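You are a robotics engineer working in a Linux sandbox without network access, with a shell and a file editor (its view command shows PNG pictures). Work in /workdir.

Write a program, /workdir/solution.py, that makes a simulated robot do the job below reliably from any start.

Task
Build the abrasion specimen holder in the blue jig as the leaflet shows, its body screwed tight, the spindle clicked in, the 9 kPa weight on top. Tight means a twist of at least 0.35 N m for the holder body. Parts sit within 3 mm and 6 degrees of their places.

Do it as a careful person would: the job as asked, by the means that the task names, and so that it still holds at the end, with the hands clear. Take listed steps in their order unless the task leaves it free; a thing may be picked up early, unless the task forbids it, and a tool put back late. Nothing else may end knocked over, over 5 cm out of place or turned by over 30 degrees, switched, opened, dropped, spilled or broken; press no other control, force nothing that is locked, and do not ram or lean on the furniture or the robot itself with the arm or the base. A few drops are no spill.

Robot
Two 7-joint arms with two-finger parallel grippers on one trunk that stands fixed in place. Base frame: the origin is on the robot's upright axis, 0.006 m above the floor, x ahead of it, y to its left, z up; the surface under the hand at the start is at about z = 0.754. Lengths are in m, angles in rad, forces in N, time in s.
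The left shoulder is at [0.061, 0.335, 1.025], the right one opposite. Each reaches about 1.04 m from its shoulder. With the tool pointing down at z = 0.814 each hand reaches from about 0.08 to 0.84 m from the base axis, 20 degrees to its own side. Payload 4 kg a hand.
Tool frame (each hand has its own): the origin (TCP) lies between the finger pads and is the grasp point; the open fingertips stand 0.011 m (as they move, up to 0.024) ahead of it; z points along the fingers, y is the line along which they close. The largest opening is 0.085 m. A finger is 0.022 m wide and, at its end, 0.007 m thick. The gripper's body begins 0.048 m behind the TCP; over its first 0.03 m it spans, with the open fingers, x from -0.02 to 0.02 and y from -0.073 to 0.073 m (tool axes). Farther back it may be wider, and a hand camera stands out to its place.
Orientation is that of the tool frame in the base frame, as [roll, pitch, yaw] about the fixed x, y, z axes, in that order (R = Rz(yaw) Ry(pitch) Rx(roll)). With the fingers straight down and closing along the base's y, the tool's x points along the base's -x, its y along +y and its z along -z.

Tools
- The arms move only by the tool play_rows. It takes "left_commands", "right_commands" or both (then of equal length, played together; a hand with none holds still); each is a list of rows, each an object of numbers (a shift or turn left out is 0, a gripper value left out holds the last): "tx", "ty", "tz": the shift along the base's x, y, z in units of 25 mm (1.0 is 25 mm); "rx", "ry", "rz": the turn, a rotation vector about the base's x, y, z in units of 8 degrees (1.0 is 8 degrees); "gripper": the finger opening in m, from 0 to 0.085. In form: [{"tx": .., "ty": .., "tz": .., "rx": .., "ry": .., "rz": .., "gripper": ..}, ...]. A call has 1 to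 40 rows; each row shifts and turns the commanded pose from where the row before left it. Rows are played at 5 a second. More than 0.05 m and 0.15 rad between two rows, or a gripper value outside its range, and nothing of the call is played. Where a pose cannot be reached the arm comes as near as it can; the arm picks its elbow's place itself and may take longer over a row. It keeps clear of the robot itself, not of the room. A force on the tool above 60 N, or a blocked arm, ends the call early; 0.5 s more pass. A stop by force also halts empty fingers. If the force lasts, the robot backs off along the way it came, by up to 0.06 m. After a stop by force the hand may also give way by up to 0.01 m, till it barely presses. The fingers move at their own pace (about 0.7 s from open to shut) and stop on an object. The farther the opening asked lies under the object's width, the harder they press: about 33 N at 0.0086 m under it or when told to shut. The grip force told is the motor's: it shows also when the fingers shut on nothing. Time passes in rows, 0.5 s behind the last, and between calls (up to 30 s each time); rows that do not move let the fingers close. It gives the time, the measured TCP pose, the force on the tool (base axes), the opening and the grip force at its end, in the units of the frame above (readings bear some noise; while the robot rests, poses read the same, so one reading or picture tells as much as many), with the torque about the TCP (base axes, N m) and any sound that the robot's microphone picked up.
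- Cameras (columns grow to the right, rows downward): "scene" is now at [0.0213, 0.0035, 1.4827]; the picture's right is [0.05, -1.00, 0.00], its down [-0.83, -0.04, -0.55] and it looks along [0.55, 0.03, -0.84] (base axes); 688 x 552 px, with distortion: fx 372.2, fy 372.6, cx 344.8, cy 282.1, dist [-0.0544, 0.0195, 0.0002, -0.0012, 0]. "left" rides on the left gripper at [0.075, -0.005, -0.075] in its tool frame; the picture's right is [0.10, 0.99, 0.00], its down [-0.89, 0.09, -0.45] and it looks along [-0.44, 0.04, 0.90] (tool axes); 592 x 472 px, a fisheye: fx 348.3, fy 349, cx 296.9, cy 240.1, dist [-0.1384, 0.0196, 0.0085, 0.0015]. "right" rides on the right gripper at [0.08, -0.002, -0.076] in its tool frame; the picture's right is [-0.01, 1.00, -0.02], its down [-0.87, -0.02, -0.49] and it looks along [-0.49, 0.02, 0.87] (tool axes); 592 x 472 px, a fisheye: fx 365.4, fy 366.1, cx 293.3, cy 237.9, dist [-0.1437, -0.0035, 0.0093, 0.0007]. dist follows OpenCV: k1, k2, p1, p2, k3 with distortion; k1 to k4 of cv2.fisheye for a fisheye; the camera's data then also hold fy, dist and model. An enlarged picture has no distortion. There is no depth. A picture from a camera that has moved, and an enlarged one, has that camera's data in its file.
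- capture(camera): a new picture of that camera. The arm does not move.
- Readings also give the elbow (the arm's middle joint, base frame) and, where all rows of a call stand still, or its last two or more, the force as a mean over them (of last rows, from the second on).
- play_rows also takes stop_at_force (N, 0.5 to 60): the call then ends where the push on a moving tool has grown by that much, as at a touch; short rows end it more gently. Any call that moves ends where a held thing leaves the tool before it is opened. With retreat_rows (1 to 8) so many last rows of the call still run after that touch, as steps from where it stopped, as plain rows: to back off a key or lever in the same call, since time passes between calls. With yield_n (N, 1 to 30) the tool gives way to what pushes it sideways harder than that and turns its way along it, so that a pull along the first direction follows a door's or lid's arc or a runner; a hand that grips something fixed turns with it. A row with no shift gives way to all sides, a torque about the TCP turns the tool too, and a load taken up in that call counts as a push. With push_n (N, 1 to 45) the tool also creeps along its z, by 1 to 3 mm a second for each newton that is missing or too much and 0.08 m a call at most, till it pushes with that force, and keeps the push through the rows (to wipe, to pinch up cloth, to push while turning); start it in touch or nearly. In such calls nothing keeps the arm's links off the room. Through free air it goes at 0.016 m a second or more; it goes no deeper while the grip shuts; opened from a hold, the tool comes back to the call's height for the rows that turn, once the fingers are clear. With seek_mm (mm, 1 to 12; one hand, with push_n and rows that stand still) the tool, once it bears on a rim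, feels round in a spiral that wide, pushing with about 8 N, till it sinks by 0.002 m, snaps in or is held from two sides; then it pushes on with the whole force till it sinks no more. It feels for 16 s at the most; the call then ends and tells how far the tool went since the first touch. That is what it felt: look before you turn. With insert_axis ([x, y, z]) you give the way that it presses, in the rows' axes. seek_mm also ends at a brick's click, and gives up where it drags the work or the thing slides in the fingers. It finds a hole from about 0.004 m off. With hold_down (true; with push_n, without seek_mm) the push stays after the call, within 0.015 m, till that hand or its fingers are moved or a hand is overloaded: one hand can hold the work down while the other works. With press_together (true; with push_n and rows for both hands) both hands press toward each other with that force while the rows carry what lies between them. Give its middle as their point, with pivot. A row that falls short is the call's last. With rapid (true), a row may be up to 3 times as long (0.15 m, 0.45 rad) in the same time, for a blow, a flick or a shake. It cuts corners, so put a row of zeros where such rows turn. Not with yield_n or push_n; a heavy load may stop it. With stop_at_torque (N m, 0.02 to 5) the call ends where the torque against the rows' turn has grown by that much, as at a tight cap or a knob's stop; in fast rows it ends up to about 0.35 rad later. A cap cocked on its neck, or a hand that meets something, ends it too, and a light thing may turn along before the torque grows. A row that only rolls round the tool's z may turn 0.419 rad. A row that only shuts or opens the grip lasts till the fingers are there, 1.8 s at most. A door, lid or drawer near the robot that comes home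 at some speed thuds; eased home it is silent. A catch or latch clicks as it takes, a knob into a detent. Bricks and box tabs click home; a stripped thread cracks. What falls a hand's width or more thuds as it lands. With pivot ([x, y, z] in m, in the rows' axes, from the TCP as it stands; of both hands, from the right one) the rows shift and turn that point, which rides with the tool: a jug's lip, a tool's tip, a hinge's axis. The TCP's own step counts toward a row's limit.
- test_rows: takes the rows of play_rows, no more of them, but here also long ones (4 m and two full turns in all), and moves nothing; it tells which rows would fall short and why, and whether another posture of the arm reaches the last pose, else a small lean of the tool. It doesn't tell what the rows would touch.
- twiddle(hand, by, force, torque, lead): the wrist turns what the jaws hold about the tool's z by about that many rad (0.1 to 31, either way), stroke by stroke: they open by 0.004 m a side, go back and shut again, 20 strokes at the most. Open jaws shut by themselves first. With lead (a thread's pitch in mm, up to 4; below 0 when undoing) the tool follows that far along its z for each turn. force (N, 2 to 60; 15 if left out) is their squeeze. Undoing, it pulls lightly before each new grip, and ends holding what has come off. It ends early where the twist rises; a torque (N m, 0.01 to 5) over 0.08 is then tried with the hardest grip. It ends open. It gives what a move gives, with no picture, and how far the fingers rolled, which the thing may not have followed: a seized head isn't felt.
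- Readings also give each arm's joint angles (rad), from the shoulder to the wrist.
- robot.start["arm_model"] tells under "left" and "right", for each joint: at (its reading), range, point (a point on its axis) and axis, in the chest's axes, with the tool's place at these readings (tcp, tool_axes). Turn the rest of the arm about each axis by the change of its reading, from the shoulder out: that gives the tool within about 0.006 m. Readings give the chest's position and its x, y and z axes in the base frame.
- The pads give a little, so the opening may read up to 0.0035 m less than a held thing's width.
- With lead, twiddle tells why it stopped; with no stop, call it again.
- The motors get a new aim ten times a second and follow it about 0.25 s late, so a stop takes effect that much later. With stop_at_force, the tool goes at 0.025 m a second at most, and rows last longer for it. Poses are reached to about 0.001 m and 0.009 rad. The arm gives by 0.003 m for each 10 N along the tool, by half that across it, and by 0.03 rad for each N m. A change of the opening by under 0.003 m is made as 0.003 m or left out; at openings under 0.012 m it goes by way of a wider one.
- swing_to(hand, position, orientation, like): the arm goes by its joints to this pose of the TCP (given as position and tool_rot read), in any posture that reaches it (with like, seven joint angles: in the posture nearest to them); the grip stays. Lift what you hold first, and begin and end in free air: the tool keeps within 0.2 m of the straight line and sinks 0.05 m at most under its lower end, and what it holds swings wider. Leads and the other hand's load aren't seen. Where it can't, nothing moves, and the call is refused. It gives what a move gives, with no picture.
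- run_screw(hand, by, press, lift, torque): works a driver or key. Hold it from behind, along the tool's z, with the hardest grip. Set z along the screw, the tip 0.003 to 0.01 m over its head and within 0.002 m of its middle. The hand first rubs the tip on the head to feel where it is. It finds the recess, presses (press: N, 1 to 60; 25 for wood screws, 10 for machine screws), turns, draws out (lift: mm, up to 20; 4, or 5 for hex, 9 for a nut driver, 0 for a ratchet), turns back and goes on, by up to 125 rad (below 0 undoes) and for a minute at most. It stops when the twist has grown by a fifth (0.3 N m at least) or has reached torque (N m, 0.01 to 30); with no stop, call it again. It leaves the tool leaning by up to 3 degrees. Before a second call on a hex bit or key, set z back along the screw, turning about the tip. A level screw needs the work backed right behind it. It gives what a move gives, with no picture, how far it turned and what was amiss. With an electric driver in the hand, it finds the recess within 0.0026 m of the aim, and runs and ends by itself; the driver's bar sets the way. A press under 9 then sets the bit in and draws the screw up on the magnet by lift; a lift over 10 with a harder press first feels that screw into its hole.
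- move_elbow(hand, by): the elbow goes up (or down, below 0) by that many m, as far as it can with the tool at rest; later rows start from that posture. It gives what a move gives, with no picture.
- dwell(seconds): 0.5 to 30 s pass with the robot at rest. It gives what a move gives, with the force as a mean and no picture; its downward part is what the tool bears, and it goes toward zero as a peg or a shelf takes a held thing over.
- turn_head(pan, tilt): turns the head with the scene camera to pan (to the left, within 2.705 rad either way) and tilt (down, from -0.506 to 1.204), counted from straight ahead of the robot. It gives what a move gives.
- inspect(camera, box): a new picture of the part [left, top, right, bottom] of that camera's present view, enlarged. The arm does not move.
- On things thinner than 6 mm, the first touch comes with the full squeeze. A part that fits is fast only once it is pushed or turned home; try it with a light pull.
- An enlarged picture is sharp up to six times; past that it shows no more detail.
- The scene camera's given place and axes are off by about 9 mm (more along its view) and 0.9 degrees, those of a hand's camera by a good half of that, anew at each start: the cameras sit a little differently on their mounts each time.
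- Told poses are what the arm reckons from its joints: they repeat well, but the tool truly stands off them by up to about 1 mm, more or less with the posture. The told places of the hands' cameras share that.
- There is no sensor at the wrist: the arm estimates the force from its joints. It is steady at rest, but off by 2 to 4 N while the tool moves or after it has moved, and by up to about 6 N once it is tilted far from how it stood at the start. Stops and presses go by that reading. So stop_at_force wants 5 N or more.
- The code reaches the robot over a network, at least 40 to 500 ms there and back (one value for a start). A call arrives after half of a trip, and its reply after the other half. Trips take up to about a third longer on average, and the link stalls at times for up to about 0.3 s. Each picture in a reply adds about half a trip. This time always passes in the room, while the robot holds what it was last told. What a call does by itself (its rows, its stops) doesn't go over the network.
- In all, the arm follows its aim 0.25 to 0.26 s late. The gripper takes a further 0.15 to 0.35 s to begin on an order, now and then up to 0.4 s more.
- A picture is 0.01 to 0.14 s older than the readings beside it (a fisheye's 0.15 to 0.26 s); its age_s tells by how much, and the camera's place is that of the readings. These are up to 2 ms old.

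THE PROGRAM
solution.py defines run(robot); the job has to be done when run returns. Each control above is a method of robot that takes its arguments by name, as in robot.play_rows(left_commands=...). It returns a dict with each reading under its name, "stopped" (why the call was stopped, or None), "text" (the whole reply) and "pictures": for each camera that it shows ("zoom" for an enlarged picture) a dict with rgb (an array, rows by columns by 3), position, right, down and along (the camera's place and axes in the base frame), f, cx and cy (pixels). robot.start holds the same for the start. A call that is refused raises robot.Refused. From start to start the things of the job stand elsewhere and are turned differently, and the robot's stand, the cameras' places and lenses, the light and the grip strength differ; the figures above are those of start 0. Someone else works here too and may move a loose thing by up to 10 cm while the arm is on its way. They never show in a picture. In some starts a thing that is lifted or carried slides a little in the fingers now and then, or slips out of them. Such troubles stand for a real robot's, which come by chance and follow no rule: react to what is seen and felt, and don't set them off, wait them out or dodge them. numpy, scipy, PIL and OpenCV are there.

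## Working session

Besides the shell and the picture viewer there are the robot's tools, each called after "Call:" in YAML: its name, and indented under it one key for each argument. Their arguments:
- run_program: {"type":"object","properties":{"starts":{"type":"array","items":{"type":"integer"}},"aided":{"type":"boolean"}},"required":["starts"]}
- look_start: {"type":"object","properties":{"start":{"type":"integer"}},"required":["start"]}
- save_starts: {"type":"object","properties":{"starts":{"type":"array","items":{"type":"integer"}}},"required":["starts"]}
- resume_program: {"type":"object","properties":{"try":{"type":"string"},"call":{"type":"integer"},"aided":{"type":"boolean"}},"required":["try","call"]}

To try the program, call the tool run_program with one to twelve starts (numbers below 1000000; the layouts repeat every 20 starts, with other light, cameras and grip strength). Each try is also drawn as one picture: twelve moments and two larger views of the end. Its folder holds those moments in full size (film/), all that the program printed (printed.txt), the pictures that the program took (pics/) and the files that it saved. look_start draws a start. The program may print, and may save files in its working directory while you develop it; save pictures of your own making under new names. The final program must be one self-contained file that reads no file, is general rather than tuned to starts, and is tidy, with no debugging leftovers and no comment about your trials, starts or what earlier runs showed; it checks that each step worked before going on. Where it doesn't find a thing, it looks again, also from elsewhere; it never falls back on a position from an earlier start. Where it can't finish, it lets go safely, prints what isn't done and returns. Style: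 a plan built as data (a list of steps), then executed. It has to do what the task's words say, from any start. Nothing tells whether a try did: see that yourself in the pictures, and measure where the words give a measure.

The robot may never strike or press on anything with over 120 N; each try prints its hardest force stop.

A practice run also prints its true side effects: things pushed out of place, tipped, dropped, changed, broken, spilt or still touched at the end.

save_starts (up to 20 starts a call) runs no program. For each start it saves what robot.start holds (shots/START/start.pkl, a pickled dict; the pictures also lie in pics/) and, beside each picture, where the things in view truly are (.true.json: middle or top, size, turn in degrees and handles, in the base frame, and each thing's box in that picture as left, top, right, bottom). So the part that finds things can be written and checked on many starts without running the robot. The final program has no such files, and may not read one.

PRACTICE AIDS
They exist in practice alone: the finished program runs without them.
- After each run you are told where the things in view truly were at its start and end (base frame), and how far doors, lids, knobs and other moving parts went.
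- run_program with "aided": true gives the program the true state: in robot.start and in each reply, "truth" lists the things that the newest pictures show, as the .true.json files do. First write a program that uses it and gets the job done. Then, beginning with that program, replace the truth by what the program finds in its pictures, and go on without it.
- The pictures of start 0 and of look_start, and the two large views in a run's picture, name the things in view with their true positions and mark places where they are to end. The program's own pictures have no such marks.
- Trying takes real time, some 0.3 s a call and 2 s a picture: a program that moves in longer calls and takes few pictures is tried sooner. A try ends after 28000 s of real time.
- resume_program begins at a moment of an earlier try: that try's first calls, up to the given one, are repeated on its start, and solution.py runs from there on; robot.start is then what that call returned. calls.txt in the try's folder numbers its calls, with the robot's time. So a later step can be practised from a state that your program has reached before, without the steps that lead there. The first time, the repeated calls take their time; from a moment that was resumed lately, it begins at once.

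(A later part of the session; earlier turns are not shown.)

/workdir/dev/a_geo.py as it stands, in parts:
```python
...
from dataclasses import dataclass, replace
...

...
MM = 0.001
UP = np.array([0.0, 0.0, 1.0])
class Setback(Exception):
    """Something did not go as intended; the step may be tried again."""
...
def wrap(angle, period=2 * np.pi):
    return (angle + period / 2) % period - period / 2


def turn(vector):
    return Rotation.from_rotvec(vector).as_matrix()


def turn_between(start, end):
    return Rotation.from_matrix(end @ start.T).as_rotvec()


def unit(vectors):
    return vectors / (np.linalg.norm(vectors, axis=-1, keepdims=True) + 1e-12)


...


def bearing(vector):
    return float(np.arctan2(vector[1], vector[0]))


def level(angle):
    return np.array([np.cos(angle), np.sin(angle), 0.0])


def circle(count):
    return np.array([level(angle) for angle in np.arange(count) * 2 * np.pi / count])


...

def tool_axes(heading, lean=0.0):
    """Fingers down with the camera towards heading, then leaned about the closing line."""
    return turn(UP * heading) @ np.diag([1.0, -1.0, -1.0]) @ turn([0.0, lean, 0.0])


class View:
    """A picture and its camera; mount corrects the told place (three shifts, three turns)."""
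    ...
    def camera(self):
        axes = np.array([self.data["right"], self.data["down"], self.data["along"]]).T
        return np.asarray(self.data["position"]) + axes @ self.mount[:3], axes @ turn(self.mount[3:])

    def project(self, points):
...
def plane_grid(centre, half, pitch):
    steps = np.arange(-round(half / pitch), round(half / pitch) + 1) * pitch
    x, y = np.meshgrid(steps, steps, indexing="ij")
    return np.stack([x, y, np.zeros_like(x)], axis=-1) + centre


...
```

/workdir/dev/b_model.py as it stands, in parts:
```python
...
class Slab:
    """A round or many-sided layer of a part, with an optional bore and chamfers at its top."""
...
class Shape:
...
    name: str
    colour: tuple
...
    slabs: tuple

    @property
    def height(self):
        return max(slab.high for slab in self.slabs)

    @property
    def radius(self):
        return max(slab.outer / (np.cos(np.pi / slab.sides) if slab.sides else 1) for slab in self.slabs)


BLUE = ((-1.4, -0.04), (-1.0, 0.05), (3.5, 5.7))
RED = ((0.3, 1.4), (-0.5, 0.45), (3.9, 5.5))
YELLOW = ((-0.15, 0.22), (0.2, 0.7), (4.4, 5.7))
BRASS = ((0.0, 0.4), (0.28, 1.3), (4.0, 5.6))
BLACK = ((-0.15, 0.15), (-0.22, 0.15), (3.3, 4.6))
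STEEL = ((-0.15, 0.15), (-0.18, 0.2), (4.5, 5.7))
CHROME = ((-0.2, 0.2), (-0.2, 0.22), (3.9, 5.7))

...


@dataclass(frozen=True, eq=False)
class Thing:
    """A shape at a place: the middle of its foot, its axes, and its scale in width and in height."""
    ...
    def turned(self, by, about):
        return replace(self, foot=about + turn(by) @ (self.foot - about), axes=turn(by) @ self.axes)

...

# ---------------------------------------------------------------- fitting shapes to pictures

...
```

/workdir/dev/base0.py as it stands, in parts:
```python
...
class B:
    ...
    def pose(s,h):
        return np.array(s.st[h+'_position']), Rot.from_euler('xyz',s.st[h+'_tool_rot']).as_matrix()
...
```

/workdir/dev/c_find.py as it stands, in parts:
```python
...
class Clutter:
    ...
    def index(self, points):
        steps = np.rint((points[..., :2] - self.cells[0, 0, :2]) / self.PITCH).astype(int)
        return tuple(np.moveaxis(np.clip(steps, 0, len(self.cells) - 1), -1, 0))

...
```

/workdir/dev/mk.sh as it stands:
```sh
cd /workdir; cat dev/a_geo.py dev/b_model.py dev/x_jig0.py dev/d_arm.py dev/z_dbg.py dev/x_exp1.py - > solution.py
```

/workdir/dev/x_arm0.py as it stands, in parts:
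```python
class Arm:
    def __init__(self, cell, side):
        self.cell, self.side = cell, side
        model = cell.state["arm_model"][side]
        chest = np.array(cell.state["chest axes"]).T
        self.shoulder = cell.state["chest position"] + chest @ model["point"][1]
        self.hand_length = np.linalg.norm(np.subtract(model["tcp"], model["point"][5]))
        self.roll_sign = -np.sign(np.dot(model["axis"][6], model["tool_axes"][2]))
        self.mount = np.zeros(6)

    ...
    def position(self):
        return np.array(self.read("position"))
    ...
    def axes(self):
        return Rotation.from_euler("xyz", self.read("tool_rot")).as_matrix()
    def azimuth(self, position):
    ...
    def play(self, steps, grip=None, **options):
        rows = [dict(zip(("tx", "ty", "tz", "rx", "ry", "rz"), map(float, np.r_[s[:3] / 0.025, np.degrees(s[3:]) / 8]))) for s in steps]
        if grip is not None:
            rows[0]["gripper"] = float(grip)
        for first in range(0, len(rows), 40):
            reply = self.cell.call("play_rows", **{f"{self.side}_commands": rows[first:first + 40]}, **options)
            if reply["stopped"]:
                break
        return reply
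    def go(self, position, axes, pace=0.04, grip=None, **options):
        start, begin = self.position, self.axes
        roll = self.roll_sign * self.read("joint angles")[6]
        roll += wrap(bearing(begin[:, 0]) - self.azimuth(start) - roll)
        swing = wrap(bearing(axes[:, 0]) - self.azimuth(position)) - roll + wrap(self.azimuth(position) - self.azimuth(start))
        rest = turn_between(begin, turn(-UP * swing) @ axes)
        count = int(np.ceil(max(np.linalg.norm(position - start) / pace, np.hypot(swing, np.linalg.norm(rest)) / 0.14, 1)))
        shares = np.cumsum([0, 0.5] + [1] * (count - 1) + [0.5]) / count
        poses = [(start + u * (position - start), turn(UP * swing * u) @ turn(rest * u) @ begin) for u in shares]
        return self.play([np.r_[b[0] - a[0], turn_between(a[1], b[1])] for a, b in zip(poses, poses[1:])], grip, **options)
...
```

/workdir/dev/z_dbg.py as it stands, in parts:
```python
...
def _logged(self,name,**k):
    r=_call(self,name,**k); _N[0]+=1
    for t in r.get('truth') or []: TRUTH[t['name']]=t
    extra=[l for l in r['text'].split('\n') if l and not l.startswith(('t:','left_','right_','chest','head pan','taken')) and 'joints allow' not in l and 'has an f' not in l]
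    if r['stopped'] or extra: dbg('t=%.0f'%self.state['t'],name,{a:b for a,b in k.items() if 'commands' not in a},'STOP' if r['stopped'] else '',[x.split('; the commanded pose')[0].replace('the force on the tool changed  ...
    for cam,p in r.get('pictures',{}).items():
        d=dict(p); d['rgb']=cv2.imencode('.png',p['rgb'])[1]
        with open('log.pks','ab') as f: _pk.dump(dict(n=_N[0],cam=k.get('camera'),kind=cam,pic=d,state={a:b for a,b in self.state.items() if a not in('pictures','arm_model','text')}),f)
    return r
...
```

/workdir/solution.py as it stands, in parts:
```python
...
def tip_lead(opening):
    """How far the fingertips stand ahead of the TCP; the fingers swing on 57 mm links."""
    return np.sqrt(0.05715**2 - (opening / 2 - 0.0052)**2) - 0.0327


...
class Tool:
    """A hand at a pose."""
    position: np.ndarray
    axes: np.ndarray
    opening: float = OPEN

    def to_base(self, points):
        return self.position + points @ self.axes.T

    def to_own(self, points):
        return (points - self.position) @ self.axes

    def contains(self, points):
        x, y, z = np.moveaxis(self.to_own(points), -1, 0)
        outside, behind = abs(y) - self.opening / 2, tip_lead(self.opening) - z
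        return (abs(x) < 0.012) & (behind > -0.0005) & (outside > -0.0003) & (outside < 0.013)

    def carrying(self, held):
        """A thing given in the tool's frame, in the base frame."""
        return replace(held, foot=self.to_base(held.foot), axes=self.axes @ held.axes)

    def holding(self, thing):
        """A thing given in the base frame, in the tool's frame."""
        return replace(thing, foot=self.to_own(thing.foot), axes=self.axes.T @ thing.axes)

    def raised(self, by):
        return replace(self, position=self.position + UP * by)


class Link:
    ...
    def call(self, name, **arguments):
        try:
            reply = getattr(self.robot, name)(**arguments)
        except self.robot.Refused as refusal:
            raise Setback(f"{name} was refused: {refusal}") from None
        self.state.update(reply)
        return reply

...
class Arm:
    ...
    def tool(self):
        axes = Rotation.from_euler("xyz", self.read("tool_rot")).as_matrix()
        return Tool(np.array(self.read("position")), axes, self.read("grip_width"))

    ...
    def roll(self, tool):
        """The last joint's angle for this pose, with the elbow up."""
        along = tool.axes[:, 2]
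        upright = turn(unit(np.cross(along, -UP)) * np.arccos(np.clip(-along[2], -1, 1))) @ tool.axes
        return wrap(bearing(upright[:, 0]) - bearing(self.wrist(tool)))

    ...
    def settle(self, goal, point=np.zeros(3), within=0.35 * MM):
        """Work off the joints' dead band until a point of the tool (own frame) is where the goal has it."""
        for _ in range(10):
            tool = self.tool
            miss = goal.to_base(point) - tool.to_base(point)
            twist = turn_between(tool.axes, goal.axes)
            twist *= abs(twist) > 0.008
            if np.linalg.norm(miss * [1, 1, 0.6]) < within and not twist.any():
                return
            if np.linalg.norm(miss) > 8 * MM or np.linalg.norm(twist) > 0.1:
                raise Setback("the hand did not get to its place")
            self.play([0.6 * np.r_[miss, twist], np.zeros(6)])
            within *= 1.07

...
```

```bash
cd /workdir && python - <<'EOF'
s=open('dev/b_model.py').read()
s=s.replace('''    """A part's name, the bounds of its hues (see View.hues) and its layers."""
    name: str
    colour: tuple
''','''    """A part's name, the bounds of its hues (see View.hues), the match that proves it, and its layers."""
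    name: str
    colour: tuple
    proof: float
''')
a=s.index('JIG = Shape'); b=s.index('@dataclass(frozen=True, eq=False)\nclass Thing')
s=s[:a]+'''JIG = Shape("jig", BLUE, 0.5, (
    Slab(49.3, -9, 0, sides=4, aspect=0.898), Slab(33, 0, 6.3, inner=25.5, lead_in=2, sides=6, bore_sides=6)))
RING = Shape("clamp ring", STEEL, 0.55, (
    Slab(25, 0, 7, inner=19.6, sides=6), Slab(19.6, 0, 2.7, inner=14), Slab(22.5, 7, 17.3, inner=19.6, lead_in=1.5)))
CLOTH = Shape("cloth specimen", RED, 0.6, (Slab(19, 0, 1.5),))
FOAM = Shape("foam disc", YELLOW, 0.7, (Slab(19, 0, 3),))
INSERT = Shape("brass insert", BRASS, 0.5, (Slab(18.4, 0, 3), Slab(6.9, 3, 25.6, bevel=1.3)))
BODY = Shape("holder body", BLACK, 0.52, (Slab(27.8, 0, 15), Slab(12.5, 15, 39, inner=4.3, lead_in=1.2)))
SPINDLE = Shape("spindle", CHROME, 0.5, (
    Slab(4, 0, 12), Slab(7, 12, 15), Slab(4, 15, 65), Slab(9, 65, 68.5), Slab(4, 68.5, 100, bevel=1.8)))
WEIGHT = Shape("9 kPa weight", STEEL, 0.6, (Slab(27.8, 0, 21, inner=4.5, lead_in=1.5),))
THICK_WEIGHT = Shape("12 kPa weight", STEEL, 0.6, (Slab(27.8, 0, 30, inner=4.5, lead_in=1.5),))


'''+s[b:]
s=s.replace('''    @property
    def tilt(self):''','''    @property
    def proven(self):
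        return self.match > self.shape.proof

    @property
    def tilt(self):''')
open('dev/b_model.py','w').write(s)
EOF
cat > dev/d_arm.py <<'EOF'
# ---------------------------------------------------------------- the robot

OPEN = 0.085
ROLL_LIMIT = 2.65
ROW_FIELDS = ("tx", "ty", "tz", "rx", "ry", "rz")


def tip_lead(opening):
    """How far the fingertips stand ahead of the TCP; the fingers swing on 57 mm links."""
    return np.sqrt(0.05715**2 - (opening / 2 - 0.0052)**2) - 0.0327


@lru_cache
def hand_hull(opening):
    """Points on the underside of the fingers, the palm, the wrist and the camera, in the tool's frame."""
    tip, half = tip_lead(opening), opening / 2
    outline = ((0.011, half + 0.007, tip), (0.014, half + 0.022, tip - 0.035), (0.02, half + 0.03, tip - 0.055),
               (0.02, 0.07, -0.052), (0.02, 0.03, -0.048))
    fingers = [(across * x, side * y, z) for x, y, z in outline for across in (-1, 0, 1) for side in (-1, 1)]
    wrist = np.vstack([0.05 * circle(16) - [0, 0, back] for back in (0.085, 0.2)])
    camera = plane_grid(np.array([0.08, 0, -0.055]), 0.026, 0.013).reshape(-1, 3)
    return np.vstack([fingers, wrist, camera])


@dataclass(frozen=True, eq=False)
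class Tool:
    """A hand at a pose."""
    position: np.ndarray
    axes: np.ndarray
    opening: float = OPEN

    def to_base(self, points):
        return self.position + points @ self.axes.T

    def to_own(self, points):
        return (points - self.position) @ self.axes

    def hull(self):
        return self.to_base(hand_hull(round(self.opening, 3)))

    def contains(self, points):
        x, y, z = np.moveaxis(self.to_own(points), -1, 0)
        outside, behind = abs(y) - self.opening / 2, tip_lead(self.opening) - z
        return (abs(x) < 0.012) & (behind > -0.0005) & (outside > -0.0003) & (outside < 0.013)

    def carrying(self, held):
        """A thing given in the tool's frame, in the base frame."""
        return replace(held, foot=self.to_base(held.foot), axes=self.axes @ held.axes)

    def holding(self, thing):
        """A thing given in the base frame, in the tool's frame."""
        return replace(thing, foot=self.to_own(thing.foot), axes=self.axes.T @ thing.axes)

    def putting(self, held, foot, yaw):
        """The pose in which the held thing stands upright on this foot."""
        axes = turn(UP * yaw) @ held.axes.T
        return replace(self, position=foot - axes @ held.foot, axes=axes)

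    def shifted(self, by):
        return replace(self, position=self.position + by)

    def raised(self, by):
        return self.shifted(UP * by)

    def at_least(self, z):
        return self.raised(max(z - self.position[2], 0))


class Link:
    """The robot, with its newest readings and the sounds that it has heard."""

    def __init__(self, robot):
        self.robot = robot
        self.state = dict(robot.start)
        self.sounds = []

    def call(self, name, **arguments):
        try:
            reply = getattr(self.robot, name)(**arguments)
        except self.robot.Refused as refusal:
            raise Setback(f"{name} was refused: {refusal}") from None
        self.state.update(reply)
        self.sounds += [line for line in reply["text"].splitlines() if line.startswith("heard")]
        return reply


class Camera:
    tool = None

    def __init__(self, link, name):
        self.link, self.name = link, name
        self.mount = np.zeros(6)
        self.wide = View(link.state["pictures"][name], self.mount, self.tool)

    def look(self):
        reply = self.link.call("capture", camera=self.name)
        self.wide = View(reply["pictures"][self.name], self.mount, self.tool)
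        return self.wide

    def outlook(self):
        """A view with the geometry that a picture would have now."""
        return self.wide

    def enlarge(self, points):
        pixels = self.outlook().project(points.reshape(-1, 3))
        low, high = np.maximum(pixels.min(axis=0), 0), np.minimum(pixels.max(axis=0), self.wide.rgb.shape[1::-1])
        if min(high - low) < 10:
            return self.look()
        reply = self.link.call("inspect", camera=self.name, box=[int(v) for v in (*low, *high)])
        return View(reply["pictures"]["zoom"], self.mount, self.tool)

    def look_at(self, thing, margin):
        return self.enlarge(thing.hull()[:, None] + margin * circle(8))


class Arm(Camera):
    """An arm with its hand and its camera; held is what it holds, in the tool's frame."""

    def __init__(self, link, name):
        super().__init__(link, name)
        model = link.state["arm_model"][name]
        joints = np.array(model["point"])
        self.shoulder = link.state["chest position"] + joints[1] @ np.array(link.state["chest axes"])
        self.side = np.sign(self.shoulder[1])
        self.length = np.linalg.norm(joints[3] - joints[1]) + np.linalg.norm(joints[5] - joints[3])
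        self.hand_length = np.linalg.norm(model["tcp"] - joints[5])
        self.roll_sign = -np.sign(np.dot(model["axis"][6], model["tool_axes"][2]))
        self.aim = self.tool
        self.held = None

    def read(self, name):
        return self.link.state[f"{self.name}_{name}"]

    @property
    def tool(self):
        axes = Rotation.from_euler("xyz", self.read("tool_rot")).as_matrix()
        return Tool(np.array(self.read("position")), axes, self.read("grip_width"))

    @property
    def load(self):
        return self.tool.carrying(self.held)

    def outlook(self):
        wide, tool = self.wide, self.tool
        place = {name: tool.axes @ wide.tool.axes.T @ wide.data[name] for name in ("right", "down", "along")}
        place["position"] = tool.to_base(wide.tool.to_own(wide.data["position"]))
        return View({**wide.data, **place}, self.mount, tool)

    def wrist(self, tool):
        return tool.position - self.hand_length * tool.axes[:, 2] - self.shoulder

    def roll(self, tool):
        """The last joint's angle for this pose, with the elbow up."""
        return wrap(bearing(upright(-tool.axes[:, 2]) @ tool.axes[:, 0]) - bearing(self.wrist(tool)))

    def spare_reach(self, tool):
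        """How far the wrist is from where the arm would be stretched out or folded up."""
        distance = np.linalg.norm(self.wrist(tool))
        return min(self.length - 0.012 - distance, distance - 0.27)

    def within_reach(self, tool):
        """The pose, drawn in or pushed out level as far as the arm needs."""
        wrist = self.wrist(tool)
        spans = np.sqrt(np.maximum(np.array([0.27, self.length - 0.012])**2 - wrist[2]**2, 0))
        span = np.hypot(*wrist[:2])
        return tool.shifted(level(bearing(wrist)) * (np.clip(span, *spans) - span))

    def play(self, steps, grip=None, **options):
        """Play steps (a shift in m and a turn in rad each); returns why they were stopped, if they were."""
        rows = [dict(zip(ROW_FIELDS, np.r_[step[:3] / 0.025, np.degrees(step[3:]) / 8].tolist())) for step in steps]
        if grip is not None:
            rows[0]["gripper"] = float(np.clip(grip, 0, OPEN))
        for first in range(0, len(rows), 40):
            reply = self.link.call("play_rows", **{f"{self.name}_commands": rows[first:first + 40]}, **options)
            if reply["stopped"]:
                return reply["stopped"]
        return None

    def rest(self, rows, **options):
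        return self.play([np.zeros(6)] * rows, **options)

    def grip(self, opening):
        self.rest(2, grip=opening)

    def spin(self, angle, pace, **options):
        """Turn about the upright; returns whether that was stopped, and how far the hand turned."""
        count = max(int(np.ceil(abs(angle) / pace)), 1)
        before = self.read("joint angles")[6]
        stopped = self.play([np.r_[0, 0, 0, 0, 0, angle / count]] * count, **options)
        return bool(stopped), abs(self.read("joint angles")[6] - before)

    def path(self, start, goal, pace):
        """Poses on the straight way, turning the way round that keeps the last joint within its range."""
        roll = self.roll_sign * self.read("joint angles")[6]
        roll += wrap(self.roll(start) - roll)
        swing = self.roll(goal) - roll + wrap(bearing(self.wrist(goal)) - bearing(self.wrist(start)))
        tip = turn_between(start.axes @ turn(-UP * swing), goal.axes)
        way = goal.position - start.position
        count = int(np.ceil(max(np.linalg.norm(way) / pace, (abs(swing) + np.linalg.norm(tip)) / 0.145, 1)))
        return [Tool(start.position + way * share, turn(tip * share) @ start.axes @ turn(-UP * swing * share),
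                     max(start.opening, goal.opening))
                for share in np.cumsum([0, 0.5] + [1] * (count - 1) + [0.5]) / count]

    def go(self, goal, pace=0.04, **options):
        """Move straight towards the goal, by pace a row; returns why that was stopped, if it was."""
        start = self.tool
        if (np.linalg.norm(start.position - self.aim.position) < 2 * MM
                and np.linalg.norm(turn_between(start.axes, self.aim.axes)) < 0.015):
            start = self.aim
        poses = self.path(start, goal, pace)
        self.aim = goal
        return self.play([np.r_[b.position - a.position, turn_between(a.axes, b.axes)]
                          for a, b in zip(poses, poses[1:] + poses[-1:])], **options)

    def move(self, goal, pace=0.04, **options):
        """Move straight to the goal and make sure of having got there."""
        stopped = self.go(goal, pace, **options)
        if stopped or np.linalg.norm(self.tool.position - goal.position) > 8 * MM:
            raise Setback(stopped or "the hand did not get to its place")

    def settle(self, goal, point=np.zeros(3)):
        """Work off the joints' dead band until a point of the tool (own frame) is where the goal has it."""
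        for within in np.linspace(0.4, 0.8, 8) * MM:
            tool = self.tool
            miss = goal.to_base(point) - tool.to_base(point)
            twist = turn_between(tool.axes, goal.axes)
            twist *= abs(twist) > 0.01
            if np.linalg.norm(miss) < within and not twist.any():
                return
            if np.linalg.norm(miss) > 8 * MM or np.linalg.norm(twist) > 0.1:
                raise Setback("the hand did not get to its place")
            self.play([0.6 * np.r_[miss, twist], np.zeros(6)])


EOF
python - <<'EOF'
s=open('/workdir/dev/a_geo.py').read()
s=s.replace('from functools import cached_property','from functools import cached_property, lru_cache')
s=s.replace('''def bearing(vector):''','''def upright(axis):
    """The least turn that brings an axis upright."""
    return turn(unit(np.cross(axis, UP)) * np.arccos(np.clip(axis[2], -1, 1)))


def bearing(vector):''')
open('/workdir/dev/a_geo.py','w').write(s)
EOF
```

```text
(no output)
```

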